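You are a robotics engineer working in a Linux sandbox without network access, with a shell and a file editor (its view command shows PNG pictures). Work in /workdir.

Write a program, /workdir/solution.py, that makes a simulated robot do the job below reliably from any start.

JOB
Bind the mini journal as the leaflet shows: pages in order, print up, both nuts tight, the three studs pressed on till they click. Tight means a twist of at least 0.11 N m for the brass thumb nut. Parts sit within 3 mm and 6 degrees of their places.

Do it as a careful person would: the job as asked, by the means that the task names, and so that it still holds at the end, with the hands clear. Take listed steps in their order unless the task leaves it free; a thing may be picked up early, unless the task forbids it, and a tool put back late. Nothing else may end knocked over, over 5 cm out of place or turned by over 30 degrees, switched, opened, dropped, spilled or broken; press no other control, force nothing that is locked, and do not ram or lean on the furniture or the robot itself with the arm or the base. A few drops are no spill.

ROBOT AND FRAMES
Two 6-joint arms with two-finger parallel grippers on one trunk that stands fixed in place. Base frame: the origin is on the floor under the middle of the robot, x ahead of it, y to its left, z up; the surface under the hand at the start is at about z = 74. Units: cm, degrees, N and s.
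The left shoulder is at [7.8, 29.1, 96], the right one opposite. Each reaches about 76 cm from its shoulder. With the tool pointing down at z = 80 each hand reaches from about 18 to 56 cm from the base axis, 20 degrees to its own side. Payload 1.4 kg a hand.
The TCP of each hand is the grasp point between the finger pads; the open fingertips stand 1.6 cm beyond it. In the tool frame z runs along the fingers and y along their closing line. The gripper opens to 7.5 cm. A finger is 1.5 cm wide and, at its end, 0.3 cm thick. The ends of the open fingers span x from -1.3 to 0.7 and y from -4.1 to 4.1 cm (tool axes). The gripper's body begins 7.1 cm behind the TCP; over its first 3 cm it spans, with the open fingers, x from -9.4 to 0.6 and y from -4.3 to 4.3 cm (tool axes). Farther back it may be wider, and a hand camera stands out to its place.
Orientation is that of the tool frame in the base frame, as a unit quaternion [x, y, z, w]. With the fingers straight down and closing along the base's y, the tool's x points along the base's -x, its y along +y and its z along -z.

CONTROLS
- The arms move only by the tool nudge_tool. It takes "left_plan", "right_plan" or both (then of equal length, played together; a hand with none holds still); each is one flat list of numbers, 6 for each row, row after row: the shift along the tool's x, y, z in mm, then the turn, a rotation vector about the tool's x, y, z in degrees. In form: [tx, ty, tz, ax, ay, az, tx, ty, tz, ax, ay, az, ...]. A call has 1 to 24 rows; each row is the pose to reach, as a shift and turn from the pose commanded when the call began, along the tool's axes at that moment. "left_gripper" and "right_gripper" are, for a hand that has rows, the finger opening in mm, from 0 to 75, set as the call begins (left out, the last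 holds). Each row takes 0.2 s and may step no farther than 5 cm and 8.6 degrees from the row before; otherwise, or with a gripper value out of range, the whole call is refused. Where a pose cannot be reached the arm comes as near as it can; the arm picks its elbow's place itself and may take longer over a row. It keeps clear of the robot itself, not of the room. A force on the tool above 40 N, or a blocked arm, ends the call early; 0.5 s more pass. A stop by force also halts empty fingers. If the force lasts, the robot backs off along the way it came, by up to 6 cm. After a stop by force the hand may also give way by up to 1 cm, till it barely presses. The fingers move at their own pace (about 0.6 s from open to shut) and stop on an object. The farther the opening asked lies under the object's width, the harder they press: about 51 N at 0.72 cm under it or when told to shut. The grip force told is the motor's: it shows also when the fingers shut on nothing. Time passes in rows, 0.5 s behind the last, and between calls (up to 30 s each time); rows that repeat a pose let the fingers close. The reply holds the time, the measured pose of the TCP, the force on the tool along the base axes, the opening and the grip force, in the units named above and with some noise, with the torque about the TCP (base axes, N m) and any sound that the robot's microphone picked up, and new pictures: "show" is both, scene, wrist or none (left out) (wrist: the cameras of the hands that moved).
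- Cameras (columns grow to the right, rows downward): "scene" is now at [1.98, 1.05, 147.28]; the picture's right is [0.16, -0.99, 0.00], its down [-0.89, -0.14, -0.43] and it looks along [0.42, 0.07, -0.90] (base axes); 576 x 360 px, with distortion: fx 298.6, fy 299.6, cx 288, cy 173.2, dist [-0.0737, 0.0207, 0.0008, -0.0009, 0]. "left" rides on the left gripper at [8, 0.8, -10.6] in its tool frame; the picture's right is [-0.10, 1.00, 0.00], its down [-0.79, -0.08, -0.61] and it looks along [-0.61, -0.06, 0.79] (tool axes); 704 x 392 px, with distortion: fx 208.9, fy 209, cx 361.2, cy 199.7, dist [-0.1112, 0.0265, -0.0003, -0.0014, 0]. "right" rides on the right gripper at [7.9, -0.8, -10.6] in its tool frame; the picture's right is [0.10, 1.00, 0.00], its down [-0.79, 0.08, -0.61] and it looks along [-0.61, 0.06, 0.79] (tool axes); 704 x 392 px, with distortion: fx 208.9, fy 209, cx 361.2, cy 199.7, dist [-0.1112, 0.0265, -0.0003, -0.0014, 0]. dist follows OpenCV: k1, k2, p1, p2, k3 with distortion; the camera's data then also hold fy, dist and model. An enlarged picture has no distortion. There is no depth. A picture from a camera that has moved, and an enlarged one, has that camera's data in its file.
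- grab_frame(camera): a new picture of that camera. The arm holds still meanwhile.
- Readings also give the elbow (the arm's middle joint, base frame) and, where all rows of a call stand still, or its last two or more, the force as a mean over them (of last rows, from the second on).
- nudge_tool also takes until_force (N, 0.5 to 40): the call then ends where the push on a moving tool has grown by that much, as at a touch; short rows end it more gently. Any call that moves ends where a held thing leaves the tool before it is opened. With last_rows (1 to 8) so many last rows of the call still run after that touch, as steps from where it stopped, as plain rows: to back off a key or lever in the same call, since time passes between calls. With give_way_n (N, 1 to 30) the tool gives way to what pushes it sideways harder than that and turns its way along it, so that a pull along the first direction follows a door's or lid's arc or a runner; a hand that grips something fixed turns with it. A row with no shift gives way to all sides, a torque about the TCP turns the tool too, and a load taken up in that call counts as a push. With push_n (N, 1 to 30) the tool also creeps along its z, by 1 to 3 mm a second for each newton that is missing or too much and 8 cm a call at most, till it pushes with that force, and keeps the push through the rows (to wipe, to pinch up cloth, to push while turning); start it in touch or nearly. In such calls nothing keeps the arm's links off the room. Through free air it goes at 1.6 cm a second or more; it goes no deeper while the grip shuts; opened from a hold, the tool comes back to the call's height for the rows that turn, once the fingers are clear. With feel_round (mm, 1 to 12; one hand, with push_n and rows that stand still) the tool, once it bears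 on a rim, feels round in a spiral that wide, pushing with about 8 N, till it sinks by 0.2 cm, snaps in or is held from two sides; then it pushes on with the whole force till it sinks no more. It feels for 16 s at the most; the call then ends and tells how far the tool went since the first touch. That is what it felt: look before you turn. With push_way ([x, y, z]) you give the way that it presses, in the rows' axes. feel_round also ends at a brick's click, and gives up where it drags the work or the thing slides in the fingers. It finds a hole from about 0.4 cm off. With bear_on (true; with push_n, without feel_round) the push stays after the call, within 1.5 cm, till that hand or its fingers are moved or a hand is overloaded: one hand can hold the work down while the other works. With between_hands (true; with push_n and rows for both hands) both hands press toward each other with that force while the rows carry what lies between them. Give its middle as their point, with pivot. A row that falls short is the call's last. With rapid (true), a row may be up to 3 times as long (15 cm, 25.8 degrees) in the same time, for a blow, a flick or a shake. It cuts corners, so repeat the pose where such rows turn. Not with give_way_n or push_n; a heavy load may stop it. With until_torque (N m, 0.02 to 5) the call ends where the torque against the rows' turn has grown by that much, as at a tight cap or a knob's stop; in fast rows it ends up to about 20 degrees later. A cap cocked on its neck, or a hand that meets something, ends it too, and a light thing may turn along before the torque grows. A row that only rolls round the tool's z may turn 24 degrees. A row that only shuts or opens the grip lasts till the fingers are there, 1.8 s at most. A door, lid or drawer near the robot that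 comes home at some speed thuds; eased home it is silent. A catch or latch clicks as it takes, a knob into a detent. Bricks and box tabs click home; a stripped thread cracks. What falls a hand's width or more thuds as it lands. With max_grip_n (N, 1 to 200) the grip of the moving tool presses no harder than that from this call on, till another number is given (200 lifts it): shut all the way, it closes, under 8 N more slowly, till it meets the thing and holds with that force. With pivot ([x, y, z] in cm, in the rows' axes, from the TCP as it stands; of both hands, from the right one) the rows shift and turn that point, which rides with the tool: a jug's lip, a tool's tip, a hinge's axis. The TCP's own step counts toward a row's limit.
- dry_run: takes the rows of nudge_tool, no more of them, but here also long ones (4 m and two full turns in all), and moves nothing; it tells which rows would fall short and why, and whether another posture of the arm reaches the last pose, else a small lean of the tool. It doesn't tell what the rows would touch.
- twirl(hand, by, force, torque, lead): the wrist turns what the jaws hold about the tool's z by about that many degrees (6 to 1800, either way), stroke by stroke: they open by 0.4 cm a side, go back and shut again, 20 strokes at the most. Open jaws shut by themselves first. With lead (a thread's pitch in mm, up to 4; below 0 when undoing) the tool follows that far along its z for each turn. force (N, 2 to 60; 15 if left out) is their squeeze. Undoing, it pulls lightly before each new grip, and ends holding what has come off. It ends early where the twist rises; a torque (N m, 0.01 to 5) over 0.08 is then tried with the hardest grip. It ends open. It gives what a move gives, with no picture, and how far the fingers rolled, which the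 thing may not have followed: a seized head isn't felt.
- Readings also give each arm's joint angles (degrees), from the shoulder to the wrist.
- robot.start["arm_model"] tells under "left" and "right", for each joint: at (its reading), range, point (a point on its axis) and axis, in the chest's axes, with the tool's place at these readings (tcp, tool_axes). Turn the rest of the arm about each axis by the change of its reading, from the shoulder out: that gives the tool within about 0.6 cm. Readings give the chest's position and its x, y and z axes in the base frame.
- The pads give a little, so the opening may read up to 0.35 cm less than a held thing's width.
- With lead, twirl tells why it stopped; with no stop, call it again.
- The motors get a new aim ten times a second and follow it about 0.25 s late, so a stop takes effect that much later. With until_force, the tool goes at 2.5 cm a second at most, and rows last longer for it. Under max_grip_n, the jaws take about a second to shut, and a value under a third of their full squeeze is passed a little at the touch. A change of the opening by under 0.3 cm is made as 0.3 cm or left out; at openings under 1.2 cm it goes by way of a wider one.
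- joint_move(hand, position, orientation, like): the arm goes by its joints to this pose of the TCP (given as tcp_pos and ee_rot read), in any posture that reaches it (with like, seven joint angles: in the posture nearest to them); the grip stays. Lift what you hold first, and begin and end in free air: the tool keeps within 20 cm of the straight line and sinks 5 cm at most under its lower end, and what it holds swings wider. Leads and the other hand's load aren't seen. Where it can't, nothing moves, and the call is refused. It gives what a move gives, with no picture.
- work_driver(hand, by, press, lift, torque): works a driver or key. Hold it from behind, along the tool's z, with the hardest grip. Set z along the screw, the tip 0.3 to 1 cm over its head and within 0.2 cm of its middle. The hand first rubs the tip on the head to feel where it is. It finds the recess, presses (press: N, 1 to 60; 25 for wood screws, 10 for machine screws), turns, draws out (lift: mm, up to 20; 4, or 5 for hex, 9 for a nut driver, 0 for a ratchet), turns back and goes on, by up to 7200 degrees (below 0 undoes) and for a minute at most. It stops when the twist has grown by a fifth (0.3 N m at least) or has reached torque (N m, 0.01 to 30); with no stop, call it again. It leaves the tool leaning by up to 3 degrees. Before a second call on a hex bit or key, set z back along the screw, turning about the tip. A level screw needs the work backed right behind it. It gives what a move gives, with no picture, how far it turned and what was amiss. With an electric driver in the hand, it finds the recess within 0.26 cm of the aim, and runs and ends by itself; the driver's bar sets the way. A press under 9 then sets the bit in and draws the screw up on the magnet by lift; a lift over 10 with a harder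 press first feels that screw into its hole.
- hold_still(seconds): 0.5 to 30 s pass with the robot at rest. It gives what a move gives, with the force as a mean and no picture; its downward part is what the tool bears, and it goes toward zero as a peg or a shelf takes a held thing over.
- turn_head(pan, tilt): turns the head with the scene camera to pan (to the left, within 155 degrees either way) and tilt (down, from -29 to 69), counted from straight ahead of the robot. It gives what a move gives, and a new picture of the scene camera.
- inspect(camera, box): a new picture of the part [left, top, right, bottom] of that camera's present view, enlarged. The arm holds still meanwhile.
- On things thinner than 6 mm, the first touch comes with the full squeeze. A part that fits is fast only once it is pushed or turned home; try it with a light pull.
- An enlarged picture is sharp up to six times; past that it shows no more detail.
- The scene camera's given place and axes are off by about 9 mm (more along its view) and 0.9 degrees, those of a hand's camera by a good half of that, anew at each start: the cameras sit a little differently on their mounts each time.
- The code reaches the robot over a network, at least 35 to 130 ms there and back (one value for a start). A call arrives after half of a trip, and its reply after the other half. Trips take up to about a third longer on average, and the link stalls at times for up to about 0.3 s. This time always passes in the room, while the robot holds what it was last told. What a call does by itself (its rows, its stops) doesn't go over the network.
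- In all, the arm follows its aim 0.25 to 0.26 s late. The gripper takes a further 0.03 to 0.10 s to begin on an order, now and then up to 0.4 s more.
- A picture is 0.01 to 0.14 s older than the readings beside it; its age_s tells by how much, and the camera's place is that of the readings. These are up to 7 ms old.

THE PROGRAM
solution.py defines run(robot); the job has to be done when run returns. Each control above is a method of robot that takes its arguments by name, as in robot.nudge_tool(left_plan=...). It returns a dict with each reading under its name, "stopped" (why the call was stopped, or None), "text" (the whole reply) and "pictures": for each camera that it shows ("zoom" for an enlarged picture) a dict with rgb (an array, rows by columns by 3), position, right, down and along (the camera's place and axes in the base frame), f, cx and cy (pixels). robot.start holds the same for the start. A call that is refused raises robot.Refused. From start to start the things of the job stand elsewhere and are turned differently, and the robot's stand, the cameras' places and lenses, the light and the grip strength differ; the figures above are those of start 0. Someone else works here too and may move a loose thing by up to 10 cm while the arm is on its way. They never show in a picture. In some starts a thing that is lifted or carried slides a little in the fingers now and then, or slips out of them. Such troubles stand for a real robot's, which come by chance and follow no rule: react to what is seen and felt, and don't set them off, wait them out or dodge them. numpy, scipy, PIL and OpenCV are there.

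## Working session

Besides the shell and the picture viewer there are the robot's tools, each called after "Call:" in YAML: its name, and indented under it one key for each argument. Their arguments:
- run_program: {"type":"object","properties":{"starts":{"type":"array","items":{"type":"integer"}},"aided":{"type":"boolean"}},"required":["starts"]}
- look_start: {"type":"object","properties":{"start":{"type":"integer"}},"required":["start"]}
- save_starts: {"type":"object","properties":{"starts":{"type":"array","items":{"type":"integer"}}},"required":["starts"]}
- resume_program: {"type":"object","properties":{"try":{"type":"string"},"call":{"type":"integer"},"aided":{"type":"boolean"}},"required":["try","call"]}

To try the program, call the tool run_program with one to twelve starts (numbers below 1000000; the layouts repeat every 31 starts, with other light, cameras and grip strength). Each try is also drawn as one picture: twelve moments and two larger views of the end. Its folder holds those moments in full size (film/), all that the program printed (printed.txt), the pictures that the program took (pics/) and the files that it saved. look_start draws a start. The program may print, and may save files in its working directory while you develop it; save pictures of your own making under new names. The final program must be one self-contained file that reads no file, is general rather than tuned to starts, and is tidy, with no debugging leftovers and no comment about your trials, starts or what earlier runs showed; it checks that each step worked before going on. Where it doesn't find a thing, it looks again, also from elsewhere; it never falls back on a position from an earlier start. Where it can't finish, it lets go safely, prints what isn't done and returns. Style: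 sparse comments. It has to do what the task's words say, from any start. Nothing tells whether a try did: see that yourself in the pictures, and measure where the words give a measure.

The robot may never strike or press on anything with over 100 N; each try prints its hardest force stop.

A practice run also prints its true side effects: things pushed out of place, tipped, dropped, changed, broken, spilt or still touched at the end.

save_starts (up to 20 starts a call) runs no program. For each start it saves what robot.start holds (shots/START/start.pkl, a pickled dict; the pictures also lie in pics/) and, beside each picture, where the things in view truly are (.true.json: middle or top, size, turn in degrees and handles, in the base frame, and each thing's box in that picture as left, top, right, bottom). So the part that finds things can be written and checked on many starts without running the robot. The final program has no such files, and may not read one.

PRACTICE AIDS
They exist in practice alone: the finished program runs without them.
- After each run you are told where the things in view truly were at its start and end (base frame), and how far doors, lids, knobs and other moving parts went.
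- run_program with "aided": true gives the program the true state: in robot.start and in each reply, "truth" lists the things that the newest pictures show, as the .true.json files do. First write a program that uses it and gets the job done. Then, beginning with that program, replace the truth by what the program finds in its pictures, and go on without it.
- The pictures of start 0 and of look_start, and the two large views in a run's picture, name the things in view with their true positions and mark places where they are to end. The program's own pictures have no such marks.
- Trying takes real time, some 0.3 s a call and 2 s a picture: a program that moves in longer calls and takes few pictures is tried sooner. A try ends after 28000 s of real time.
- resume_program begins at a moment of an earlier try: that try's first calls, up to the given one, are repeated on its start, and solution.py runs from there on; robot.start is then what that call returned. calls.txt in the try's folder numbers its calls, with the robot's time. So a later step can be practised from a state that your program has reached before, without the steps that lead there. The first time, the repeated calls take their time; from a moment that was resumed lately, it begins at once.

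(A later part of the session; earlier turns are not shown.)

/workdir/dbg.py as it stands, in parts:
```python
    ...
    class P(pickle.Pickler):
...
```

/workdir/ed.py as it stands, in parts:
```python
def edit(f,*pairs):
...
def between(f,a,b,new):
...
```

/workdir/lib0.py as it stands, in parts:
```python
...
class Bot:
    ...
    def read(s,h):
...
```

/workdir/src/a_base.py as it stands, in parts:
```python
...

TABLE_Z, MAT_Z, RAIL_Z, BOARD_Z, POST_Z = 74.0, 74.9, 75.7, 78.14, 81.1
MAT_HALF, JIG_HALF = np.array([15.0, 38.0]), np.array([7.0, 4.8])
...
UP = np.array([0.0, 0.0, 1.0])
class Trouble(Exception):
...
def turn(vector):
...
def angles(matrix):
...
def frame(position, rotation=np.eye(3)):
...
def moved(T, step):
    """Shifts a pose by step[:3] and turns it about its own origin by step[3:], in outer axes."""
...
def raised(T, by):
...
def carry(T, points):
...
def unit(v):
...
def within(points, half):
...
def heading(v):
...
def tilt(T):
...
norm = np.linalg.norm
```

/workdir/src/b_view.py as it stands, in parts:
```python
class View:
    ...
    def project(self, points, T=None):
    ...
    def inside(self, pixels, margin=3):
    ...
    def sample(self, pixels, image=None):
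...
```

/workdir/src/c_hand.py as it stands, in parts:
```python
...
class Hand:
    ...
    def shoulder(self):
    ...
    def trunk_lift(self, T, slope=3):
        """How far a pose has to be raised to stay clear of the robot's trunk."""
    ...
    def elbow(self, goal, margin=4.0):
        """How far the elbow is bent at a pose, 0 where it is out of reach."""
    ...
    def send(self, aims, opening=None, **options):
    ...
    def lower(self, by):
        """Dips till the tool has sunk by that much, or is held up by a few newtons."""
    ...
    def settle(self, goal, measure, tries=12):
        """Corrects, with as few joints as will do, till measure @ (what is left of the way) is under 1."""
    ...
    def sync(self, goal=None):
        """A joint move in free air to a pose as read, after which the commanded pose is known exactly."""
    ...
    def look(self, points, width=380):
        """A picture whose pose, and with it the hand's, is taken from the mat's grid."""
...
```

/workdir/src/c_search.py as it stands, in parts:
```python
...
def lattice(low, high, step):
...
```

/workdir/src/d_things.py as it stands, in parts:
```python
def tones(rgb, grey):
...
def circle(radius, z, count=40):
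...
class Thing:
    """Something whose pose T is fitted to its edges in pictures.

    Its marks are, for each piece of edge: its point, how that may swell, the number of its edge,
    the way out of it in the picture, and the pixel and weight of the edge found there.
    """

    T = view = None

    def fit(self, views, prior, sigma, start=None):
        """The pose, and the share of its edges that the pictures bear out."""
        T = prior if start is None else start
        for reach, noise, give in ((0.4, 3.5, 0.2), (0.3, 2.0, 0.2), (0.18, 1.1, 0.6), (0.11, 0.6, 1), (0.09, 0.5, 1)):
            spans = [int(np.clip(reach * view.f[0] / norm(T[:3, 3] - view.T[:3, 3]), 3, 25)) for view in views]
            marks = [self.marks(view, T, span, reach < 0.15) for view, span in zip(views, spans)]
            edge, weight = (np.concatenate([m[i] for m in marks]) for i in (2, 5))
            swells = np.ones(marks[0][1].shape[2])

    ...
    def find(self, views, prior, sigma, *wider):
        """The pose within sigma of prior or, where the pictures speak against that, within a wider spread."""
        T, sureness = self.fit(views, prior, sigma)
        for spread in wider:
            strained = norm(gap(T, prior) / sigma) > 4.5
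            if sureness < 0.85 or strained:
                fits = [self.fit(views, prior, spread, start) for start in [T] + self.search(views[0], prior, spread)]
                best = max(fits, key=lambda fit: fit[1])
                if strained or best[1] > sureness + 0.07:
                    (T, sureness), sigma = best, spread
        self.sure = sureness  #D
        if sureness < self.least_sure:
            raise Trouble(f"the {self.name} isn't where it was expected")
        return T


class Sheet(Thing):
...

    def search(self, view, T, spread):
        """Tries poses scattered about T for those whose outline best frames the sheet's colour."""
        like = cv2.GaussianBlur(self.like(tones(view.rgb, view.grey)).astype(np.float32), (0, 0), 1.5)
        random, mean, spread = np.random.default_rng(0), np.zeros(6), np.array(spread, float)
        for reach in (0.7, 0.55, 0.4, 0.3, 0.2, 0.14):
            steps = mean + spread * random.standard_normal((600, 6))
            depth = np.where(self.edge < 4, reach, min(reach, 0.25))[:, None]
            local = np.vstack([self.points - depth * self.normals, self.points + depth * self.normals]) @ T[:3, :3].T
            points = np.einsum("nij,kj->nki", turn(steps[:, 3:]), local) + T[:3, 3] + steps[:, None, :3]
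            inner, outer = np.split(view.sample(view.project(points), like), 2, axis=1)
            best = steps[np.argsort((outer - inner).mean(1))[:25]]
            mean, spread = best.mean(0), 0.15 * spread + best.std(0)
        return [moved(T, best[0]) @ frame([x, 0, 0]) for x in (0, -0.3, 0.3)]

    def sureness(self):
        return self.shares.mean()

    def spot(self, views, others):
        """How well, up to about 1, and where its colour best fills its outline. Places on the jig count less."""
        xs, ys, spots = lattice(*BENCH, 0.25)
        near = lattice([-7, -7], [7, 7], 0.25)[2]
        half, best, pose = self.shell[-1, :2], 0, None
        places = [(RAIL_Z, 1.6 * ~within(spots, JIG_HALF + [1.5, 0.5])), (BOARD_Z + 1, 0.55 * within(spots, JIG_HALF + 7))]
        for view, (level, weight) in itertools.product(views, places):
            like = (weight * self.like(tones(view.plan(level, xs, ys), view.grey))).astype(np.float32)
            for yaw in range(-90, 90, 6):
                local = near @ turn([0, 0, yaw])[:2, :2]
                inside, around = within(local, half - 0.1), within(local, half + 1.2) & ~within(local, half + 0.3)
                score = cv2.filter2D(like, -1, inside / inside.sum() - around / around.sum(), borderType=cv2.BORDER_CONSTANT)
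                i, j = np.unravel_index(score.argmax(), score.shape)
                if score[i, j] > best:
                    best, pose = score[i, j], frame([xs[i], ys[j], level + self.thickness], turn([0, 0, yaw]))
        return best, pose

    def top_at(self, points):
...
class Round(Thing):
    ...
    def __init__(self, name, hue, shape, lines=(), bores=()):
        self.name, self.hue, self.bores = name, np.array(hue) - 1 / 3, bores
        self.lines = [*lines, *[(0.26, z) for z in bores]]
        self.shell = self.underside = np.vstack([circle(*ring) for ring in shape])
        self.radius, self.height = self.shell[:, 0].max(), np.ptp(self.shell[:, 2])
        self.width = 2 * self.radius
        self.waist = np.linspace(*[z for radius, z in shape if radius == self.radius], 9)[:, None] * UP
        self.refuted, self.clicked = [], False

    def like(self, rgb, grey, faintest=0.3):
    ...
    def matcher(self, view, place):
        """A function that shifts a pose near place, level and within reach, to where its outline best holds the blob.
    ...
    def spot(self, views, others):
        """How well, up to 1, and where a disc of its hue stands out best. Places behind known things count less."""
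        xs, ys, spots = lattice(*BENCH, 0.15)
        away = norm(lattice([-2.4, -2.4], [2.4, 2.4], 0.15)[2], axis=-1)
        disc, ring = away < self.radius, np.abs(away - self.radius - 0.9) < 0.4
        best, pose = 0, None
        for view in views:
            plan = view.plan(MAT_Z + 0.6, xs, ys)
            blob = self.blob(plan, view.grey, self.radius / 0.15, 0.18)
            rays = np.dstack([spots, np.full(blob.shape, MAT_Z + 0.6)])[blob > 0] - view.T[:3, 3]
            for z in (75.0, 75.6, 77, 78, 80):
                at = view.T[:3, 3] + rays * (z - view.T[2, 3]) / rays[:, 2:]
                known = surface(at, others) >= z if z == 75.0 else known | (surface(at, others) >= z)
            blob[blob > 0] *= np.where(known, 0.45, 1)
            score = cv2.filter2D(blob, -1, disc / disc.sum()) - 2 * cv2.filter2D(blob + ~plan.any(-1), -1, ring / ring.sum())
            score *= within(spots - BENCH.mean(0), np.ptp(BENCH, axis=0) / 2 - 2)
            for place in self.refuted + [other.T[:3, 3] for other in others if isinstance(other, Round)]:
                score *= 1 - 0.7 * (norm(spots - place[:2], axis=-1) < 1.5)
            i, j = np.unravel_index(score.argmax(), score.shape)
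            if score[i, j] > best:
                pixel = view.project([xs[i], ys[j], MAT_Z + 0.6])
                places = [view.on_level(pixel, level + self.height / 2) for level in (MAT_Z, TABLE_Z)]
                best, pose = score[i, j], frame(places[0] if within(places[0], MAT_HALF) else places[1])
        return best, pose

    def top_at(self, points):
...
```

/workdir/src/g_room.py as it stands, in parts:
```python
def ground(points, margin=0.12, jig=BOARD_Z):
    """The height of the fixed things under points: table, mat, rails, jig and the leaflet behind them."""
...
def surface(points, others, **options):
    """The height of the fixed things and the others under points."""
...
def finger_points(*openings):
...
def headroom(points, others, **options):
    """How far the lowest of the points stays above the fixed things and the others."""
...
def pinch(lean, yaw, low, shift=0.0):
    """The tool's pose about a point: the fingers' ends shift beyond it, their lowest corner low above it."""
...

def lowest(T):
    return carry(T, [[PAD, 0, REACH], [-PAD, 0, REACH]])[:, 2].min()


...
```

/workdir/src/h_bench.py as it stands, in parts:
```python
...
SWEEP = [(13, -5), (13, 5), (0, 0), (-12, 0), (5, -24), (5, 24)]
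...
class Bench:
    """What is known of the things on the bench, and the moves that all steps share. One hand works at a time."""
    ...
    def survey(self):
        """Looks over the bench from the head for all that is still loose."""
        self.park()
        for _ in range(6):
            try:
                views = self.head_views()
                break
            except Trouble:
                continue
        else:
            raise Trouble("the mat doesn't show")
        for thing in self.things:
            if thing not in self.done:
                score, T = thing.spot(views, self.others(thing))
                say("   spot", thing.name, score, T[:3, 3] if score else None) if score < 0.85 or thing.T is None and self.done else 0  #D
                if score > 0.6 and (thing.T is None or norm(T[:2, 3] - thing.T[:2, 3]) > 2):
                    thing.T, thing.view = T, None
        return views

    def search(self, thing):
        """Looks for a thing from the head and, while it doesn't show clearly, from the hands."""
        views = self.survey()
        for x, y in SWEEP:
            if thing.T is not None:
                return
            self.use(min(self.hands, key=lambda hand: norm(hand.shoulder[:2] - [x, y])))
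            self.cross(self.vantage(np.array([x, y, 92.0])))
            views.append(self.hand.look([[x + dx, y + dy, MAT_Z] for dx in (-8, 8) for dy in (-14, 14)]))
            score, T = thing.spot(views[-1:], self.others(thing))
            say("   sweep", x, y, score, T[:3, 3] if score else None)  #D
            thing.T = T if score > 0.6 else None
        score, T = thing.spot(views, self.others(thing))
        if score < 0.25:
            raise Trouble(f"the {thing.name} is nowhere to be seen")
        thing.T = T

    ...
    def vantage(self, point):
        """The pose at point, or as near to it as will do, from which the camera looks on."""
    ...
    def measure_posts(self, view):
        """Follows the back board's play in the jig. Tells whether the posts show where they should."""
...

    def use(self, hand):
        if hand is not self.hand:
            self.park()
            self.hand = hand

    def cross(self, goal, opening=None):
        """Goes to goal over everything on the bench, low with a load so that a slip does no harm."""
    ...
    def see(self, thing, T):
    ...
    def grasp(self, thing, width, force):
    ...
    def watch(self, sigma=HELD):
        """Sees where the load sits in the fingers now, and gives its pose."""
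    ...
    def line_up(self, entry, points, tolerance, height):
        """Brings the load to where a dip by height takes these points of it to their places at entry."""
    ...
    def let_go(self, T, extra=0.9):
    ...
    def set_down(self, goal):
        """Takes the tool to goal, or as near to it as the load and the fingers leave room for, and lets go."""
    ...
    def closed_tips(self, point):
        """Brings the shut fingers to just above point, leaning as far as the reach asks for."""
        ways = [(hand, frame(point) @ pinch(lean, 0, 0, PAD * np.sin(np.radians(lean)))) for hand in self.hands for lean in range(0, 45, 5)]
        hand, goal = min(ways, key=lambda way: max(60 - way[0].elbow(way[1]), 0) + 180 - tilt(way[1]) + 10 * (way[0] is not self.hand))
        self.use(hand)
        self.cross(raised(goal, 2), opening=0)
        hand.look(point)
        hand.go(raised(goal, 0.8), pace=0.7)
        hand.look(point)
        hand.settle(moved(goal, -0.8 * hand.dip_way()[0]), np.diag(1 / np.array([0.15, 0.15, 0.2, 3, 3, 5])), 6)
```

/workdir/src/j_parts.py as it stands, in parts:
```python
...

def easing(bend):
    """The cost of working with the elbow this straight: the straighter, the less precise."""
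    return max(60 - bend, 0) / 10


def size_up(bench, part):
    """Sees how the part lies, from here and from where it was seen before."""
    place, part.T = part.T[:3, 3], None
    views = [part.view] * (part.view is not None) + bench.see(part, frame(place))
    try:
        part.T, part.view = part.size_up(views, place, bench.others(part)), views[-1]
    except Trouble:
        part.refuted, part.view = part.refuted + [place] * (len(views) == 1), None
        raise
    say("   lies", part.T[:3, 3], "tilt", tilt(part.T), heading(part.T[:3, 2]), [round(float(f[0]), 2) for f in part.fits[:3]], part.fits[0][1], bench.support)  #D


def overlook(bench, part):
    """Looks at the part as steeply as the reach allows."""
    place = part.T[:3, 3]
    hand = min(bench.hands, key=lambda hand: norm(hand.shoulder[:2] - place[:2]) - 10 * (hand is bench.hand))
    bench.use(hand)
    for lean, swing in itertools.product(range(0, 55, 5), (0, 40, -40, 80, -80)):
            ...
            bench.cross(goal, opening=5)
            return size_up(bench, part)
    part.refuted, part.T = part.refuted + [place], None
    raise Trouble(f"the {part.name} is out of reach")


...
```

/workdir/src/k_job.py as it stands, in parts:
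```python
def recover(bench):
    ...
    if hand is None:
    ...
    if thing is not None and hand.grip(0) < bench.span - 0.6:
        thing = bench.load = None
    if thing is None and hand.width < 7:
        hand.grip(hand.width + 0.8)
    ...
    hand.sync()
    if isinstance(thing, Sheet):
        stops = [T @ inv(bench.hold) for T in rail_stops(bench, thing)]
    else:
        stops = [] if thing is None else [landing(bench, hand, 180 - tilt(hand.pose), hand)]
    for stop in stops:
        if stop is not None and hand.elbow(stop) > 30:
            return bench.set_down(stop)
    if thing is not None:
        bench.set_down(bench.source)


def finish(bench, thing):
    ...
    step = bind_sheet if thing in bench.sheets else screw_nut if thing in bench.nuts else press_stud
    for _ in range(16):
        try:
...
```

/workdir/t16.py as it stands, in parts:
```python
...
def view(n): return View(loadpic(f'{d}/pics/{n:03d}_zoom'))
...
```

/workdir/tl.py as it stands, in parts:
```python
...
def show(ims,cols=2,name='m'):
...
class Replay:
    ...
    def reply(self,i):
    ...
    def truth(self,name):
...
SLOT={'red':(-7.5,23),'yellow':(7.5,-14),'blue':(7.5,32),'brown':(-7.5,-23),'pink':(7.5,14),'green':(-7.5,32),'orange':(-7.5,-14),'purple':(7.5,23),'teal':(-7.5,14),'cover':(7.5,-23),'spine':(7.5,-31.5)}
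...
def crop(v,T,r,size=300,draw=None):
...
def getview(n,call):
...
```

Call:
resume_program:
  try: "040_start3"
  call: 306
  aided: true

```text
start 3: the program ran to its end; ended at 439 s after 18 calls; force stops 0; side effects: jn spine is still touched; picture: runs/041_start3/film.png
truly, at the start (base frame, cm): red page middle [30.0, 16.5, 75.8], turned -90.0 degrees; yellow page middle [45.0, -20.4, 75.8], turned -90.0 degrees; blue page middle [45.0, 25.5, 75.8], turned -90.0 degrees; brown page middle [30.0, -29.4, 75.8], turned -90.0 degrees; pink page middle [45.0, 7.5, 75.8], turned -90.0 degrees; green page middle [30.0, 25.6, 75.8], turned -90.0 degrees; orange page middle [30.0, -20.5, 75.8], turned -90.0 degrees; purple page middle [45.0, 16.6, 75.8], turned -90.0 degrees; teal page middle [30.0, 7.5, 75.8], turned -90.0 degrees; rose-printed cover middle [45.0, -29.5, 76.0], turned -90.0 degrees; dark spine strip middle [45.0, -38.0, 75.8], turned -90.0 degrees; red cover stud middle [20.8, -14.5, 74.4], turned -171.0 degrees; blue cover stud middle [41.1, -41.1, 75.3], turned 18.0 degrees; brass thumb nut middle [24.9, 0.5, 75.6], turned -95.0 degrees; brass thumb nut middle [54.9, -30.2, 74.7], turned 90.0 degrees; journal back board middle [37.5, -6.5, 79.5], turned -90.0 degrees
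truly, at the end (base frame, cm): red page middle [37.4, -6.4, 78.2], turned -90.0 degrees; yellow page middle [37.4, -6.3, 78.4], turned -90.0 degrees; blue page middle [37.4, -6.4, 78.5], turned -90.0 degrees; brown page middle [37.5, -6.4, 78.7], turned -90.0 degrees; pink page middle [37.4, -6.4, 79.0], turned -91.0 degrees; green page middle [37.4, -6.3, 79.1], turned -90.0 degrees; orange page middle [37.4, -6.3, 79.3], turned -90.0 degrees; purple page middle [37.4, -6.3, 79.4], turned -90.0 degrees; teal page middle [37.4, -6.4, 79.6], turned -90.0 degrees; rose-printed cover middle [37.4, -6.4, 80.0], turned -90.0 degrees; dark spine strip middle [37.4, -4.6, 80.3], turned -90.0 degrees; red cover stud middle [20.8, -14.5, 74.4], turned -171.0 degrees; green cover stud middle [54.3, -18.9, 74.4], turned 7.0 degrees; blue cover stud middle [41.1, -41.1, 75.3], turned 18.0 degrees; brass thumb nut middle [24.9, 0.5, 75.6], turned -95.0 degrees; brass thumb nut middle [54.9, -30.2, 74.7], turned 90.0 degrees
```

```bash
cd /workdir && cat runs/041*/dbg.txt
```

```text
down 3 ([36.29, -4.96, 82.1], [0.9, -0.3, 3.1], [([80.2, 80.4], [37.4, -4.6], 0)])
down 3 ([36.3, -4.97, 82.09], [0.3, 0.9, 4.7], [([80.2, 80.4], [37.4, -4.6], 0)])
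down 4 ([36.3, -4.99, 82.06], [1.5, 0.2, 8.2], [([80.2, 80.4], [37.4, -4.6], 1)])
down 5 ([36.29, -4.98, 82.03], [2.4, 1.2, 10.7], [([80.2, 80.4], [37.4, -4.6], 1)])
down 5 ([36.28, -4.97, 82.02], [2.4, 0.6, 11.8], [([80.2, 80.4], [37.4, -4.6], 1)])
up ([36.28, -4.97, 82.07], [0.3, -0.3, 6.3], [([80.2, 80.4], [37.4, -4.6], 1)])
side -2 0 ([36.34, -5.02, 82.06], [-0.5, -0.7, 6.2], [([80.2, 80.4], [37.4, -4.6], 0)])
side -2 0 ([36.38, -5.03, 82.08], [-1.2, -0.6, 3.4], [([80.2, 80.4], [37.4, -4.6], 0)])
side -2 0 ([36.43, -5.05, 82.09], [-2.5, -0.9, 4.5], [([80.2, 80.4], [37.4, -4.6], 0)])
side 3 0 ([36.38, -4.99, 82.09], [0.7, 0.6, 5.4], [([80.2, 80.4], [37.4, -4.6], 1)])
side 3 0 ([36.29, -4.96, 82.09], [1.9, 0.9, 6.4], [([80.2, 80.4], [37.4, -4.6], 1)])
side 3 0 ([36.24, -4.93, 82.08], [1.5, 0.4, 6.8], [([80.2, 80.4], [37.4, -4.6], 1)])
side -3 0 ([36.28, -4.97, 82.07], [0.3, 0.5, 5.9], [([80.2, 80.4], [37.4, -4.6], 0)])
side 0 3 ([36.24, -4.91, 82.08], [-2.2, -0.5, 4.5], [([80.2, 80.4], [37.4, -4.6], 0)])
side 0 3 ([36.24, -4.87, 82.06], [-1.4, -2.0, 4.1], [([80.2, 80.4], [37.4, -4.6], 0)])
side 0 -4 ([36.25, -4.9, 82.06], [0.1, -0.4, 5.2], [([80.2, 80.4], [37.4, -4.6], 0)])
side 0 -4 ([36.37, -5.04, 82.07], [1.9, 1.3, 7.9], [([80.2, 80.4], [37.4, -4.6], 0)])
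side 0 -4 ([36.38, -5.11, 82.07], [0.9, 1.4, 5.9], [([80.2, 80.4], [37.4, -4.6], 1)])
```

```bash
cd /workdir && cat > t43.py <<'EOF'
exec(open('tl.py').read())
ims=[]
for n,c in (('40_3',300),('40_3',314),('40_3',277)):
    v=getview(n,c)
    for x in (-3.6,3.6): ims.append(crop(v,frame([x,1.9,80.2]),2.6,420))
show([ims[i] for i in (0,2,4,1,3,5)],3)
EOF
python3 t43.py
```

```text
(no output)
```

View /workdir/pics/m.png

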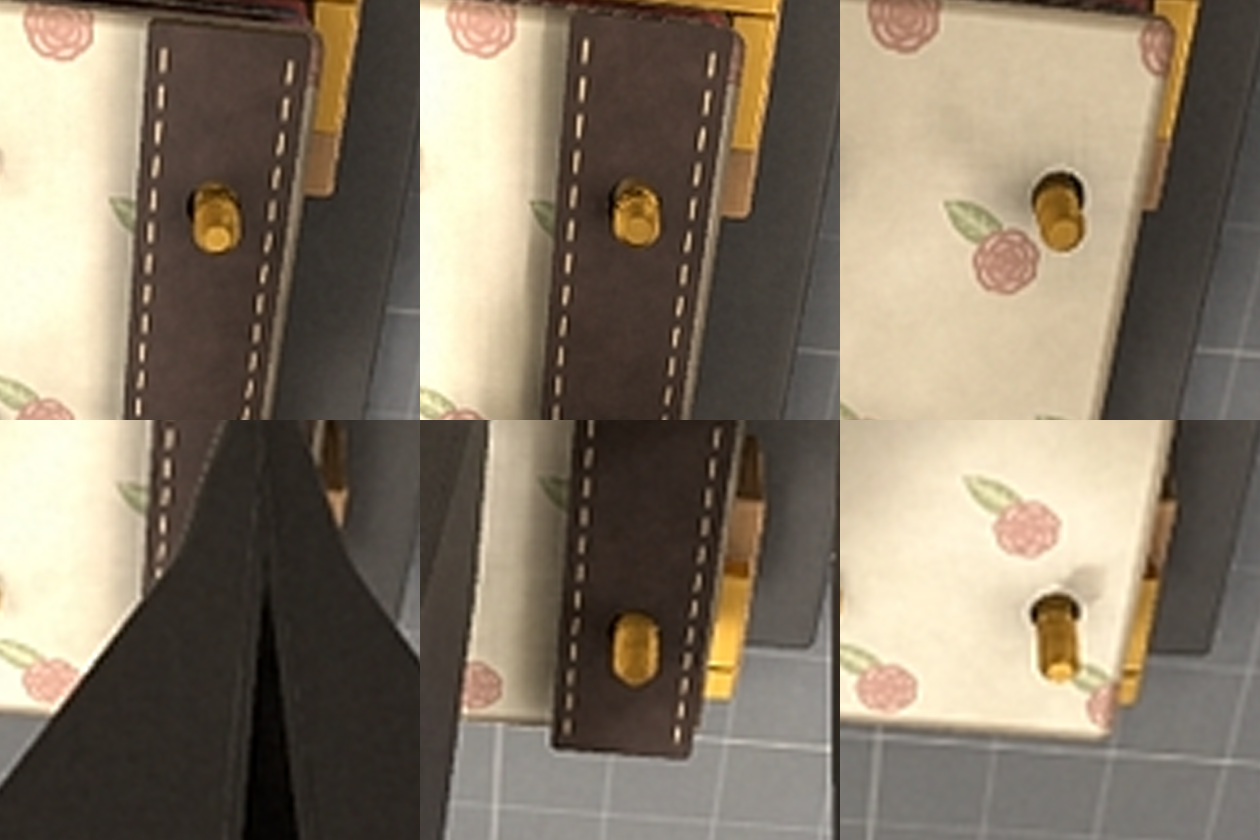

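```bash
cd /workdir && cat > x6.py <<'EOF'


def run(robot):
    def st(r):
        t = [x for x in r["truth"] if "spine" in x["name"] or "red page" in x["name"]]
        return r["right_tcp_pos"], r["right_contact_force"], [(x["foot_top_z"], x["centre"][:2], x["tilt"]) for x in t]
    out = open("dbg.txt", "w")
    for dx, dy in ((-4, -4), (-4, -4), (4, 4), (4, 4), (4, 4), (4, 4), (-4, -4), (-4, -4), (-4, 4), (-4, 4), (4, -4), (4, -4), (4, -4), (4, -4), (-4, 4), (-4, 4)):
        r = robot.nudge_tool(right_plan=[dx / 2, dy / 2, 0, 0, 0, 0] + [dx, dy, 0, 0, 0, 0] * 2, give_way_n=30)
        print("side", dx, dy, st(r), file=out)
EOF
cp x6.py solution.py
```

```text
(no output)
```

Call:
resume_program:
  try: "040_start3"
  call: 306
  aided: true

```text
start 3: the program ran to its end; ended at 440 s after 16 calls; force stops 0; side effects: jn spine is still touched; picture: runs/042_start3/film.png
truly, at the start (base frame, cm): red page middle [30.0, 16.5, 75.8], turned -90.0 degrees; yellow page middle [45.0, -20.4, 75.8], turned -90.0 degrees; blue page middle [45.0, 25.5, 75.8], turned -90.0 degrees; brown page middle [30.0, -29.4, 75.8], turned -90.0 degrees; pink page middle [45.0, 7.5, 75.8], turned -90.0 degrees; green page middle [30.0, 25.6, 75.8], turned -90.0 degrees; orange page middle [30.0, -20.5, 75.8], turned -90.0 degrees; purple page middle [45.0, 16.6, 75.8], turned -90.0 degrees; teal page middle [30.0, 7.5, 75.8], turned -90.0 degrees; rose-printed cover middle [45.0, -29.5, 76.0], turned -90.0 degrees; dark spine strip middle [45.0, -38.0, 75.8], turned -90.0 degrees; red cover stud middle [20.8, -14.5, 74.4], turned -171.0 degrees; blue cover stud middle [41.1, -41.1, 75.3], turned 18.0 degrees; brass thumb nut middle [24.9,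 0.5, 75.6], turned -95.0 degrees; brass thumb nut middle [54.9, -30.2, 74.7], turned 90.0 degrees; journal back board middle [37.5, -6.5, 79.5], turned -90.0 degrees
truly, at the end (base frame, cm): red page middle [37.4, -6.4, 78.2], turned -90.0 degrees; blue page middle [37.4, -6.5, 78.5], turned -90.0 degrees; brown page middle [37.5, -6.4, 78.7], turned -90.0 degrees; pink page middle [37.4, -6.4, 78.9], turned -91.0 degrees; orange page middle [37.4, -6.4, 79.2], turned -90.0 degrees; purple page middle [37.4, -6.3, 79.4], turned -90.0 degrees; rose-printed cover middle [37.4, -6.5, 79.9], turned -90.0 degrees; dark spine strip middle [37.4, -4.6, 80.0], turned -90.0 degrees; red cover stud middle [20.8, -14.5, 74.4], turned -171.0 degrees; green cover stud middle [54.3, -18.9, 74.4], turned 7.0 degrees; blue cover stud middle [41.1, -41.1, 75.3], turned 18.0 degrees; brass thumb nut middle [24.9, 0.5, 75.6], turned -95.0 degrees; brass thumb nut middle [54.9, -30.2, 74.7], turned 90.0 degrees; journal back board middle [37.5, -6.5, 79.5], turned -90.0 degrees; binding block middle [37.5, -6.5, 76.6], turned -90.0 degrees; grey project board middle [37.5, -6.5, 74.8], turned -90.0 degrees
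```

```bash
cd /workdir && cat runs/042*/dbg.txt
```

```text
side -4 -4 ([36.4, -5.13, 82.13], [-0.8, -0.4, 1.8], [([78.1, 78.3], [37.4, -6.4], 0), ([80.2, 80.4], [37.4, -4.6], 0)])
side -4 -4 ([36.73, -5.65, 82.03], [-1.1, -0.5, 0.3], [([78.1, 78.3], [37.4, -6.4], 0), ([79.9, 80.1], [37.4, -4.6], 0)])
side 4 4 ([36.6, -5.48, 82.03], [-0.5, -1.6, 0.3], [([78.1, 78.3], [37.4, -6.4], 0), ([79.9, 80.1], [37.4, -4.6], 0)])
side 4 4 ([36.21, -5.03, 82.02], [-0.2, 0.0, 1.0], [([78.1, 78.3], [37.4, -6.4], 0), ([79.9, 80.1], [37.4, -4.6], 0)])
side 4 4 ([35.87, -4.74, 81.95], [0.6, 0.6, 0.7], [([78.1, 78.3], [37.4, -6.4], 0), ([79.9, 80.1], [37.4, -4.6], 0)])
side 4 4 ([35.39, -4.37, 81.84], [0.4, 0.2, 1.3], [([78.1, 78.3], [37.4, -6.4], 0), ([79.9, 80.1], [37.4, -4.6], 0)])
side -4 -4 ([35.51, -4.5, 81.82], [-0.2, -0.1, 0.9], [([78.1, 78.3], [37.4, -6.4], 0), ([79.9, 80.1], [37.4, -4.6], 0)])
side -4 -4 ([35.75, -4.78, 81.83], [-0.8, -1.2, 0.6], [([78.1, 78.3], [37.4, -6.4], 0), ([79.9, 80.1], [37.4, -4.6], 0)])
side -4 4 ([36.27, -4.5, 81.82], [-2.5, -1.4, 0.0], [([78.1, 78.3], [37.4, -6.4], 0), ([79.9, 80.1], [37.4, -4.6], 0)])
side -4 4 ([36.6, -4.21, 81.82], [-1.7, -1.3, 0.7], [([78.1, 78.3], [37.4, -6.4], 0), ([79.9, 80.1], [37.5, -4.6], 0)])
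side 4 -4 ([36.62, -4.23, 81.8], [2.6, 0.8, 1.8], [([78.1, 78.3], [37.4, -6.4], 0), ([79.9, 80.1], [37.5, -4.6], 0)])
side 4 -4 ([36.54, -4.33, 81.78], [1.4, 2.5, 2.9], [([78.1, 78.3], [37.4, -6.4], 0), ([79.9, 80.1], [37.4, -4.6], 0)])
side 4 -4 ([36.29, -4.58, 81.77], [1.4, 2.4, 1.6], [([78.1, 78.3], [37.4, -6.4], 0), ([79.9, 80.1], [37.4, -4.6], 0)])
side 4 -4 ([35.94, -4.95, 81.79], [2.2, 1.7, 1.8], [([78.1, 78.3], [37.4, -6.4], 0), ([79.9, 80.1], [37.4, -4.6], 0)])
side -4 4 ([35.48, -5.26, 81.82], [-1.6, -1.4, 0.8], [([78.1, 78.3], [37.4, -6.4], 0), ([79.9, 80.1], [37.4, -4.6], 0)])
side -4 4 ([35.94, -4.87, 81.83], [-1.4, -1.1, -0.2], [([78.1, 78.3], [37.4, -6.4], 0), ([79.9, 80.1], [37.4, -4.6], 0)])
```

```bash
cd /workdir
cat > /tmp/e.py <<'EOF'
exec(open('ed.py').read())
edit('src/a_base.py',
("TABLE_Z, MAT_Z, RAIL_Z, BOARD_Z, POST_Z = 74.0, 74.9, 75.7, 78.14, 81.1","TABLE_Z, MAT_Z, RAIL_Z, BOARD_Z, LEDGE_Z, POST_Z = 74.0, 74.9, 75.7, 78.14, 80.2, 81.1"))
edit('src/d_things.py',
("    T = view = None\n","    T = view = None\n    refuted, astray = (), False\n"),
("self.search(views[0], prior, spread)","self.search(views, prior, spread)"),
("        self.refuted, self.clicked = [], False\n","        self.clicked = False\n"),
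("""    def search(self, view, T, spread):
        return [self.matcher(view, T[:3, 3])(T, 3 * spread[0])[0]]""","""    def search(self, views, T, spread):
        return [self.matcher(views[0], T[:3, 3])(T, 3 * spread[0])[0]]"""),
("for place in self.refuted + [other.T[:3, 3] for other in others if isinstance(other, Round)]:","for place in [*self.refuted, *(other.T[:3, 3] for other in others if isinstance(other, Round))]:"),
("""            like = (weight * self.like(tones(view.plan(level, xs, ys), view.grey))).astype(np.float32)
""","""            for place in self.refuted:
                weight = weight * np.where(norm(spots - place[:2], axis=-1) < 6, 0.4, 1)
            plan = view.plan(level, xs, ys)
            like = (weight * self.like(tones(plan, view.grey))).astype(np.float32)
"""),
("""                score = cv2.filter2D(like, -1, inside / inside.sum() - around / around.sum(), borderType=cv2.BORDER_CONSTANT)
""","""                score = cv2.filter2D(like, -1, inside / inside.sum(), borderType=cv2.BORDER_CONSTANT)
                score -= cv2.filter2D(like + ~plan.any(-1), -1, around / around.sum(), borderType=cv2.BORDER_REPLICATE)
"""),
)
between('src/d_things.py','    def search(self, view, T, spread):\n        """Tries poses','    def sureness(self):\n        return self.shares.mean()','''    def matcher(self, views):
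        """A function that tells, for steps from a pose, how well its outline there frames its colour, to that reach."""
        likes = [cv2.GaussianBlur(self.like(tones(view.rgb, view.grey)).astype(np.float32), (0, 0), 1.5) for view in views]

        def match(T, steps, reach):
            depth = np.where(self.edge < 4, min(reach, self.width / 3), min(reach, 0.25))[:, None] * self.normals
            local = np.vstack([(self.points - depth)[::2], (self.points + depth)[::2], self.face[::7]]) @ T[:3, :3].T
            points = np.einsum("nij,kj->nki", turn(steps[:, 3:]), local) + T[:3, 3] + steps[:, None, :3]
            seen = np.mean([view.sample(view.project(points), like) for view, like in zip(views, likes)], axis=0)
            inner, outer, face = (part.mean(1) for part in np.split(seen, np.array([1, 2]) * len(depth[::2]), axis=1))
            return inner - outer + max(reach - 0.5, 0) * (face - outer)

        return match

    def home_in(self, match, T, spread):
        """Scatters poses about T, ever closer about those that match best."""
        random, mean, spread = np.random.default_rng(0), np.zeros(6), np.array(spread, float)
        for reach in (0.7, 0.55, 0.4, 0.3, 0.2, 0.14):
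            steps = mean + spread * random.standard_normal((600, 6))
            best = steps[np.argsort(-match(T, steps, reach))[:25]]
            mean, spread = best.mean(0), 0.15 * spread + best.std(0)
        return moved(T, best[0])

    def search(self, views, T, spread):
        T = self.home_in(self.matcher(views), T, spread)
        return [T @ frame([x, 0, 0]) for x in (0, -0.3, 0.3)]

    def size_up(self, views, place, others):
        """Finds how it lies, flat or leaning, within some 10 cm of place."""
        match, fits, start = self.matcher(views), [], frame(place * [1, 1, 0])
        steps = np.random.default_rng(0).standard_normal((8000, 6)) * [5, 5, 0, 22, 14, 22]
        below = np.einsum("nij,kj->nki", turn(steps[:, 3:]), self.underside[::7]) + start[:3, 3] + steps[:, None, :3]
        steps[:, 2] = (surface(below.reshape(-1, 3) + TABLE_Z * UP, others).reshape(len(steps), -1) - below[..., 2]).max(1)
        scores = match(start, steps, 1.0)
        for _ in range(6):
            step = steps[scores.argmax()]
            scores[norm((steps - step) / [2, 2, 2, 25, 15, 20], axis=1) < 1.3] = -9
            T = self.home_in(match, self.home_in(match, moved(start, step), [1, 1, 1, 15, 10, 12]), [0.4, 0.4, 0.4, 6, 3, 3])
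            for pose in (T, T @ frame([0, 0, 0], turn([0, 0, 180]))):
                pose, sureness = self.fit(views, pose, [0.5, 0.5, 0.5, 5, 5, 5])
                fits.append((sureness + match(pose, np.zeros((1, 6)), 0.3)[0], sureness, pose))
        self.fits = sorted(fits, key=lambda fit: -fit[0])  #D
        score, sureness, T = max(fits, key=lambda fit: fit[0])
        if score < 0.8 or sureness < self.least_sure:
            raise Trouble(f"the {self.name} isn't where it was expected")
        return T

''')
edit('src/j_parts.py',
("part.refuted, part.view = part.refuted + [place] * (len(views) == 1), None","part.refuted, part.view = part.refuted + (place,) * (len(views) == 1), None"),
("part.refuted, part.T = part.refuted + [place], None","part.refuted, part.T = (*part.refuted, place), None"))
EOF
python3 /tmp/e.py; cat ed.py
```

```text
def edit(f,*pairs):
    f=f if '/' in f or f.startswith('x') else 'src/'+f
    s=open(f).read()
    for a,b in pairs:
        assert s.count(a)==1,(f,a,s.count(a))
        s=s.replace(a,b)
    open(f,'w').write(s)
def between(f,a,b,new):
    f='src/'+f; s=open(f).read(); i=s.index(a); j=s.index(b,i+1) if b else len(s)
    open(f,'w').write(s[:i]+new+s[j:])Traceback (most recent call last):
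  File "/tmp/e.py", line 23, in <module>
    between('src/d_things.py','    def search(self, view, T, spread):\n        """Tries poses','    def sureness(self):\n        return self.shares.mean()','''    def matcher(self, views):
    ~~~~~~~^^^^^^^^^^^^^^^^^^^^^^^^^^^^^^^^^^^^^^^^^^^^^^^^^^^^^^^^^^^^^^^^^^^^^^^^^^^^^^^^^^^^^^^^^^^^^^^^^^^^^^^^^^^^^^^^^^^^^^^^^^^^^^^^^^^^^^^^^^^^^^^^^^^^^^^^^^^^^^^^^^^^^^^^^^^^^^^^^
            """A function that tells, for steps from a pose, how well its outline there frames its colour, to that reach."""
            ^^^^^^^^^^^^^^^^^^^^^^^^^^^^^^^^^^^^^^^^^^^^^^^^^^^^^^^^^^^^^^^^^^^^^^^^^^^^^^^^^^^^^^^^^^^^^^^^^^^^^^^^^^^^^^^^
    ...<44 lines>...
    
    
    ''')
    ^^^^
  File "<string>", line 9, in between
FileNotFoundError: [Errno 2] No such file or directory: 'src/src/d_things.py'
```

```bash
cd /workdir && python3 - <<'EOF'
s=open('/tmp/e.py').read()
i=s.index("between('src/d_things.py'")
exec("exec(open('ed.py').read())\n"+s[i:].replace("between('src/d_things.py'","between('d_things.py'"))
EOF
cat > src/i_sheets.py <<'EOF'


LANE_X, LOW, HIGH = -13.5, 79.2, 83.1


def rail_stops(bench, sheet):
    """Free places on the rails, the nearest to the jig first."""
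    spots = lattice(*np.outer([-1, 1], sheet.shell[-1, :2] + [0.6, 2.2]), 0.5)[2].reshape(-1, 2)
    spots, others = np.c_[spots, np.full(len(spots), 0.2)], bench.others(sheet)
    places = [frame([x, side * y, RAIL_Z + sheet.thickness]) for y in np.arange(10.5 + sheet.width / 2, 35 - sheet.width / 2, 1.5)
              for x in (-7.5, 7.5) for side in (-1, 1)]
    return [T for T in places if (ground(carry(T, sheet.shell * [0.5, 1, 1])) == RAIL_Z).all()
            and max(other.top_at(carry(T, spots)).max() for other in others) == 0]


def sheet_grip(bench, sheet, source, target):
    """The cost, hand and grip of the easiest way to carry a sheet. Leaning and a stretched arm cost precision."""
    best, others = (np.inf, None, None), bench.others(sheet)
    fingers = finger_points(*sheet.width + np.array([-0.2, 0.9, 1.9]))
    for lean, shift in itertools.product([*range(0, 50, 5), -10, -20], (0, -1.5, 1.5, -2.5, 2.5)):
        cost = abs(lean) / 10 + shift ** 2 / 3
        if cost >= best[0]:
            continue
        room = headroom(carry(source @ pinch(lean, 0, -sheet.thickness, shift), fingers), others)
        grip = pinch(lean, 0, -sheet.thickness - np.clip(room, 0, 0.3), shift)
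        for hand in bench.hands if room > -0.13 else ():
            bend = hand.elbow(target @ grip)
            total = cost + easing(bend) + 2 * (room < 0.4) + 20 * max(-room - 0.04, 0)
            if bend > 25 and total < best[0] and headroom(carry(source @ grip, hand.body), others) > 0.3:
                if all(hand.elbow(raised(T @ grip, up)) > 26 for T, up in ((source, 0), (source, 4), (target, 3))):
                    best = total, hand, grip
    return best


def sheet_route(bench, sheet, seat):
    """The hand, if any, the grip and, where the sheet is better taken anew on the way, a stop on the rails."""
    cost, hand, grip = sheet_grip(bench, sheet, sheet.T, seat)
    best = cost - 0.6, hand, grip, None
    for stop in rail_stops(bench, sheet)[::2] if cost > 2.7 else []:
        onward = sheet_grip(bench, sheet, stop, seat)[0]
        if onward < best[0]:
            cost, hand, grip = sheet_grip(bench, sheet, sheet.T, stop)
            if onward + 0.1 * cost < best[0]:
                best = onward + 0.1 * cost, hand, grip, stop
    say("==", sheet.name, best[0], *(["no way"] if best[1] is None else [best[1].side, "lean", tilt(best[2] @ frame([0, 0, 0], DOWN)), best[2][:3, 3], None if best[3] is None else best[3][:2, 3]]))  #D
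    return best[1:]


def overlook_sheet(bench, sheet):
    """Looks from two sides for a sheet that fell or was moved."""
    place, views = np.r_[sheet.T[:2, 3], RAIL_Z], []
    sheet.T, sheet.astray, sheet.refuted = None, False, (*sheet.refuted, place)
    bench.use(bench.nearest_hand(place))
    for side in (-6, 6):
        bench.cross(bench.vantage(place + [0, side, 13]), opening=7.5)
        views.append(bench.hand.look(place + circle(11, 0, 8)))
    sheet.T, sheet.refuted = sheet.size_up(views, place, bench.others(sheet)), ()
    say("   found", sheet.T[:3, 3], angles(sheet.T[:3, :3]), [round(float(f[0]), 2) for f in sheet.fits[:4]], sheet.fits[0][1], bench.robot.truth(sheet.name.replace("cover", "rose")))  #D


def see_lying(bench, sheet):
    """Measures the sheet's pose. Gives how far it is from where it was thought to be."""
    before, sheet.astray = sheet.T, True
    views = bench.see(sheet, before)
    T = sheet.find(views, before, [0.5, 0.5, 0.3, 3, 3, 4], [1.2, 1.2, 0.6, 5, 5, 8])
    say("   lying", T[:3, 3], angles(T[:3, :3]), sheet.sure, bench.support)  #D
    flat = frame(T[:3, 3], turn([0, 0, heading(T[:3, 0])]))
    room = headroom(carry(flat, sheet.underside), bench.others(sheet), margin=0)
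    if abs(room) < 0.35 and tilt(T) < 3.5:
        T = sheet.find(views, raised(flat, -room), *[[0.4, 0.4, 0.02, 0.1, 0.1, 3]] * 2)
    sheet.T, sheet.astray = T, False
    return norm(gap(T, before) * [1, 1, 4, 0.2, 0.2, 0.1])


def take_sheet(bench, sheet, grip):
    """Pinches the sheet by its long edges, unless it doesn't lie as planned."""
    hand, by_touch = bench.hand, lowest(grip) > -sheet.thickness - 0.1
    bench.cross(raised(sheet.T @ grip, 2.5), opening=sheet.width + 1.9)
    hand.sync()
    if see_lying(bench, sheet) > 1:
        return False
    hand.go(raised(sheet.T @ grip, 0.1 + 0.2 * by_touch), pace=1.5)
    if see_lying(bench, sheet) > 1:
        return False
    hand.settle(raised(sheet.T @ grip, 0.3 * by_touch), np.diag(1 / np.array([0.5, 0.25, 0.12, 0.5 if by_touch else 1.2, 2, 1.5])))
    if by_touch:
        hand.lower(0.5)
        say("   touch", gap(hand.pose, sheet.T @ grip), hand.reply[hand.side + "_contact_force"])  #D
    bench.grasp(sheet, sheet.width, 12)
    T = bench.watch([0.3, 0.3, 0.04, 0.25, 0.25, 2])
    say("   took", hand.width, "depth", T[2, 3] - sheet.thickness - lowest(hand.pose))  #D
    return True


def way_in(sheet, T):
    """The points by which a sheet comes from the jig's near end to above T, clear of the posts."""
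    x, y = T[:2, 3]
    if not within(T[:3, 3], [12, 9]):
        return [(LANE_X, np.clip(y, -9.5, 9.5), LOW), (x, y, LOW)]
    lane = min(y, POST_Y - 0.6 - sheet.width / 2) if abs(y) < 3 else y
    return [(LANE_X, lane, HIGH), (x, lane, HIGH), (x, y, HIGH)]


def carry_sheet(bench, goal):
    """Takes the sheet to above goal, low and over the jig only lengthwise: a slip then leaves it print up."""
    hand, start = bench.hand, bench.hand.pose @ bench.hold
    out, home = way_in(bench.load, start)[::-1], way_in(bench.load, goal)
    points = [out[0], home[-1]] if out[-1] == home[0] and out[0][2] == LOW else out + home
    poses = [frame(point, (goal if i else start)[:3, :3]) @ inv(bench.hold) for i, point in enumerate(points)]
    poses = [raised(T, hand.trunk_lift(T)) for T in poses]
    kept = [T for T in poses[1:-1] if hand.elbow(T)]
    if len(kept) == len(poses) - 2:
        hand.go(*poses, slack=1.5)
    else:
        say("   no lane", [hand.elbow(T) for T in poses])  #D
        bench.cross(poses[-1])


def thread_sheet(bench, sheet, seat):
    """Puts the sheet's holes over the posts and lowers it onto the stack."""
    hand, level = bench.hand, seat[2, 3] - sheet.thickness
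    entry = raised(seat, POST_Z - 0.1 - level)
    for _ in range(4):
        bench.line_up(entry, sheet.holes, [0.08, 0.08, 0.22], 0.55)
        hand.lower(min((hand.pose @ bench.hold)[2, 3] - entry[2, 3] + 0.45, lowest(hand.pose) - level - 0.1))
        off = carry(bench.watch(), sheet.holes) - carry(entry, sheet.holes)
        say("   dip", off.ravel(), hand.reply[hand.side + "_contact_force"])  #D
        if off[:, 2].max() < -0.15 and norm(off[:, :2], axis=1).max() < 0.22:
            break
        hand.go(raised(hand.pose, 1.3), pace=0.7)
    else:
        raise Trouble(f"the {sheet.name} doesn't go onto the posts")
    drop = min(lowest(hand.pose), (hand.pose @ bench.hold)[2, 3] - sheet.thickness) - level - 0.15
    hand.go(moved(hand.pose, np.r_[-off.mean(0)[:2], -drop, 0, 0, 0]), pace=0.5, learn=False)
    bench.let_go(seat)


def rub(bench, point, level, ways):
    """Lays the shut fingertips on point, not under level, and draws them along the ways. Gives how high they end."""
    bench.closed_tips(point)
    hand = bench.hand
    hand.lower(lowest(hand.pose) - level + 0.15)
    say("   rub", point, lowest(hand.pose) - level, hand.reply[hand.side + "_contact_force"])  #D
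    start = hand.aim
    shares = np.linspace(0, 1, 5)[1:, None]
    steps = np.vstack([a + shares * (b - a) for a, b in zip(np.vstack([0 * UP, ways]), np.array(ways, float))])
    hand.send([moved(start, np.r_[step, 0, 0, 0]) for step in steps], give_way_n=30)
    if not np.any(ways[-1]):
        hand.lower(lowest(hand.pose) - level + 0.15)
    height = lowest(hand.pose) - level
    say("   rubbed", height, hand.reply[hand.side + "_contact_force"])  #D
    hand.go(raised(hand.pose, 4), slack=9, opening=7)
    return height


def rub_down(bench, sheet, seat):
    """Frees a sheet that hangs on the posts' ledges. Tells whether it was felt to lie on the stack."""
    ways = [(-0.6, -0.6, 0), (0.6, 0.6, 0), (-0.6, 0.6, 0), (0.6, -0.6, 0), (0, 0, 0)]
    return rub(bench, carry(sheet.T, sheet.holes.mean(0)), seat[2, 3], ways) < 0.12


def draw_out(bench, sheet):
    """Draws a sheet that can't be pinched down its slope or, where it lies flat, away from the jig."""
    normal, middle = sheet.T[:3, 2], sheet.T[:3, 3]
    way = unit(normal * normal[2] - UP) if tilt(sheet.T) > 8 else unit(middle * [1, 1, 0])
    point, sheet.astray = middle - 0.25 * sheet.width * way, True
    rub(bench, point, point[2] - 0.15, [2.0 * way])


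def on_posts(sheet, seat):
    holes = carry(sheet.T, sheet.holes)
    return norm((holes - carry(seat, sheet.holes))[:, :2], axis=1).max() < 0.28 and holes[:, 2].max() < POST_Z + 0.35


def see_laid(bench, sheet, seat):
    """How far above its seat the sheet is seen on the posts."""
    views, sheet.astray = bench.see(sheet, seat), True
    sheet.T = sheet.find(views, seat, [0.1, 0.1, 0.03, 0.3, 0.3, 1], [0.04, 0.04, 0.7, 6, 6, 0.6])
    sheet.astray = not on_posts(sheet, seat) or sheet.sureness_found < 0.6
    bench.measure_posts(views[0])
    say("   laid", (carry(sheet.T, sheet.holes) - carry(seat, sheet.holes)).ravel(), angles(sheet.T[:3, :3]), sheet.sure, bench.support, bench.robot.truth(sheet.name.replace("cover", "rose")))  #D
    return np.inf if sheet.astray else carry(sheet.T, sheet.holes)[:, 2].max() - seat[2, 3]


def bind_sheet(bench, sheet):
    """One move toward binding the sheet. Tells whether it now lies on the stack."""
    seat = bench.board @ frame([0, POST_Y - sheet.holes[0, 1], bench.level(bench.sheets.index(sheet) + 1)])
    if sheet.astray:
        overlook_sheet(bench, sheet)
    if on_posts(sheet, seat):
        felt = rub_down(bench, sheet, seat)
        bound = see_laid(bench, sheet, seat) < (1.0 if seat[2, 3] > LEDGE_Z - 0.15 else 0.3) and felt
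    else:
        hand, grip, stop = sheet_route(bench, sheet, seat)
        if hand is None:
            return draw_out(bench, sheet)
        bench.use(hand)
        if not take_sheet(bench, sheet, grip):
            return False
        carry_sheet(bench, seat if stop is None else stop)
        if stop is not None:
            return bench.set_down(stop @ inv(bench.hold))
        thread_sheet(bench, sheet, seat)
        bound = see_laid(bench, sheet, seat) < 0.2 and seat[2, 3] < LEDGE_Z - 0.15
    if bound:
        sheet.T = seat
    return bound
EOF
cat > /tmp/e.py <<'EOF'
exec(open('ed.py').read())
edit('i_sheets.py',("sheet.sureness_found < 0.6","sheet.sure < 0.6"))
edit('d_things.py',("        self.sure = sureness  #D\n","        self.sure = sureness\n"))
edit('j_parts.py',('''def easing(bend):
    """The cost of working with the elbow this straight: the straighter, the less precise."""
    return max(60 - bend, 0) / 10


''',''),
("    hand = min(bench.hands, key=lambda hand: norm(hand.shoulder[:2] - place[:2]) - 10 * (hand is bench.hand))\n","    hand = bench.nearest_hand(place)\n"))
edit('g_room.py',('def lowest(T):','''def easing(bend):
    """The cost of working with the elbow this straight: the straighter, the less precise."""
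    return max(60 - bend, 0) / 10


def lowest(T):'''))
edit('h_bench.py',
("            self.use(min(self.hands, key=lambda hand: norm(hand.shoulder[:2] - [x, y])))\n","            self.use(self.nearest_hand([x, y]))\n"),
("    def use(self, hand):","""    def nearest_hand(self, place):
        return min(self.hands, key=lambda hand: norm(hand.shoulder[:2] - place[:2]) - 8 * (hand is self.hand))

    def use(self, hand):"""),
("                    thing.T, thing.view = T, None\n","                    thing.T, thing.view, thing.astray = T, None, bool(self.done)\n"),
("        views = self.survey()\n        for x, y in SWEEP:","        views, thing.astray = self.survey(), True\n        for x, y in SWEEP:"),
("key=lambda way: max(60 - way[0].elbow(way[1]), 0) + 180","key=lambda way: 10 * easing(way[0].elbow(way[1])) + 180"),
)
edit('k_job.py',
("""        thing = bench.load = None
""","""        if isinstance(thing, Sheet):
            thing.T, thing.astray = hand.pose @ bench.hold, True
        thing = bench.load = None
"""),
("""        if stop is not None and hand.elbow(stop) > 30:
""","""        if stop is not None and hand.elbow(stop) > 30:
            if isinstance(thing, Sheet):
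                carry_sheet(bench, stop @ bench.hold)
"""),
("    for _ in range(16):","    for _ in range(24):"))
EOF
python3 /tmp/e.py; ./build.sh x4.py
cat > t44.py <<'EOF'
exec(open('tl.py').read())
def say(*a): pass
R=Replay('35_30'); b=Bench(R)
for ox in (37.5,42.5,47.5,52.5):
  for oy in (-6.5,3.5,13.5):
    for h in b.hands: h.world=frame([-ox,-oy,0])
    out=[]
    for i,s in enumerate(b.sheets): s.T=frame([*SLOT[s.name.split()[0]],RAIL_Z+s.thickness])
    for i in (0,1,3,4):
        s=b.sheets[i]; seat=frame([0,POST_Y-s.holes[0,1],b.level(i+1)])
        c,h,g=sheet_grip(b,s,s.T,seat)
        if h is None: out.append('none'); continue
        pts=way_in(s,s.T)[::-1]+way_in(s,seat); P=[frame(p)@g for p in pts]; L=[h.trunk_lift(T) for T in P]
        out.append(f'{s.name[:3]} {h.side[0]}{180-tilt(g):.0f}:'+','.join(f'{h.elbow(raised(T,l)):.0f}'+(f'^{l:.0f}' if l else '') for T,l in zip(P[1:3],L[1:3])))
    print(ox,oy,*out)
EOF
python3 t44.py
```

```text
37.5 -6.5 red l5:115,81 yel r0:134,117 bro r0:134,118 pin l10:117^1,85
37.5 3.5 red l0:130,105 yel r0:117,95 bro r0:117,95 pin l0:130,105
37.5 13.5 red l0:141,124 yel l5:117,128 bro l0:113,124 pin l0:141,124
42.5 -6.5 red l20:115^3,85 yel r0:123,107 bro r0:123,107 pin l20:115^3,85
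42.5 3.5 red l0:119,95 yel r10:116,94 bro r10:116,94 pin l0:119,95
42.5 13.5 red l0:129,114 yel l15:115^2,127 bro l0:103,114 pin l0:129,114
47.5 -6.5 red l30:118,85 yel r5:116,100 bro r5:116,101 pin l30:118,85
47.5 3.5 red l10:117,93 yel r25:120,98 bro r25:120,98 pin l10:117,93
47.5 13.5 red l0:116,102 yel l25:116,127 bro l10:102,112 pin l5:122,107
52.5 -6.5 red l40:119,87 yel r20:121,105 bro r20:121,105 pin l40:119,87
52.5 3.5 red l20:117,93 yel r35:120,99 bro r35:120,99 pin l20:117,93
52.5 13.5 red l10:115,100 yel l35:116,128 bro l20:101,112 pin l15:121,106
```

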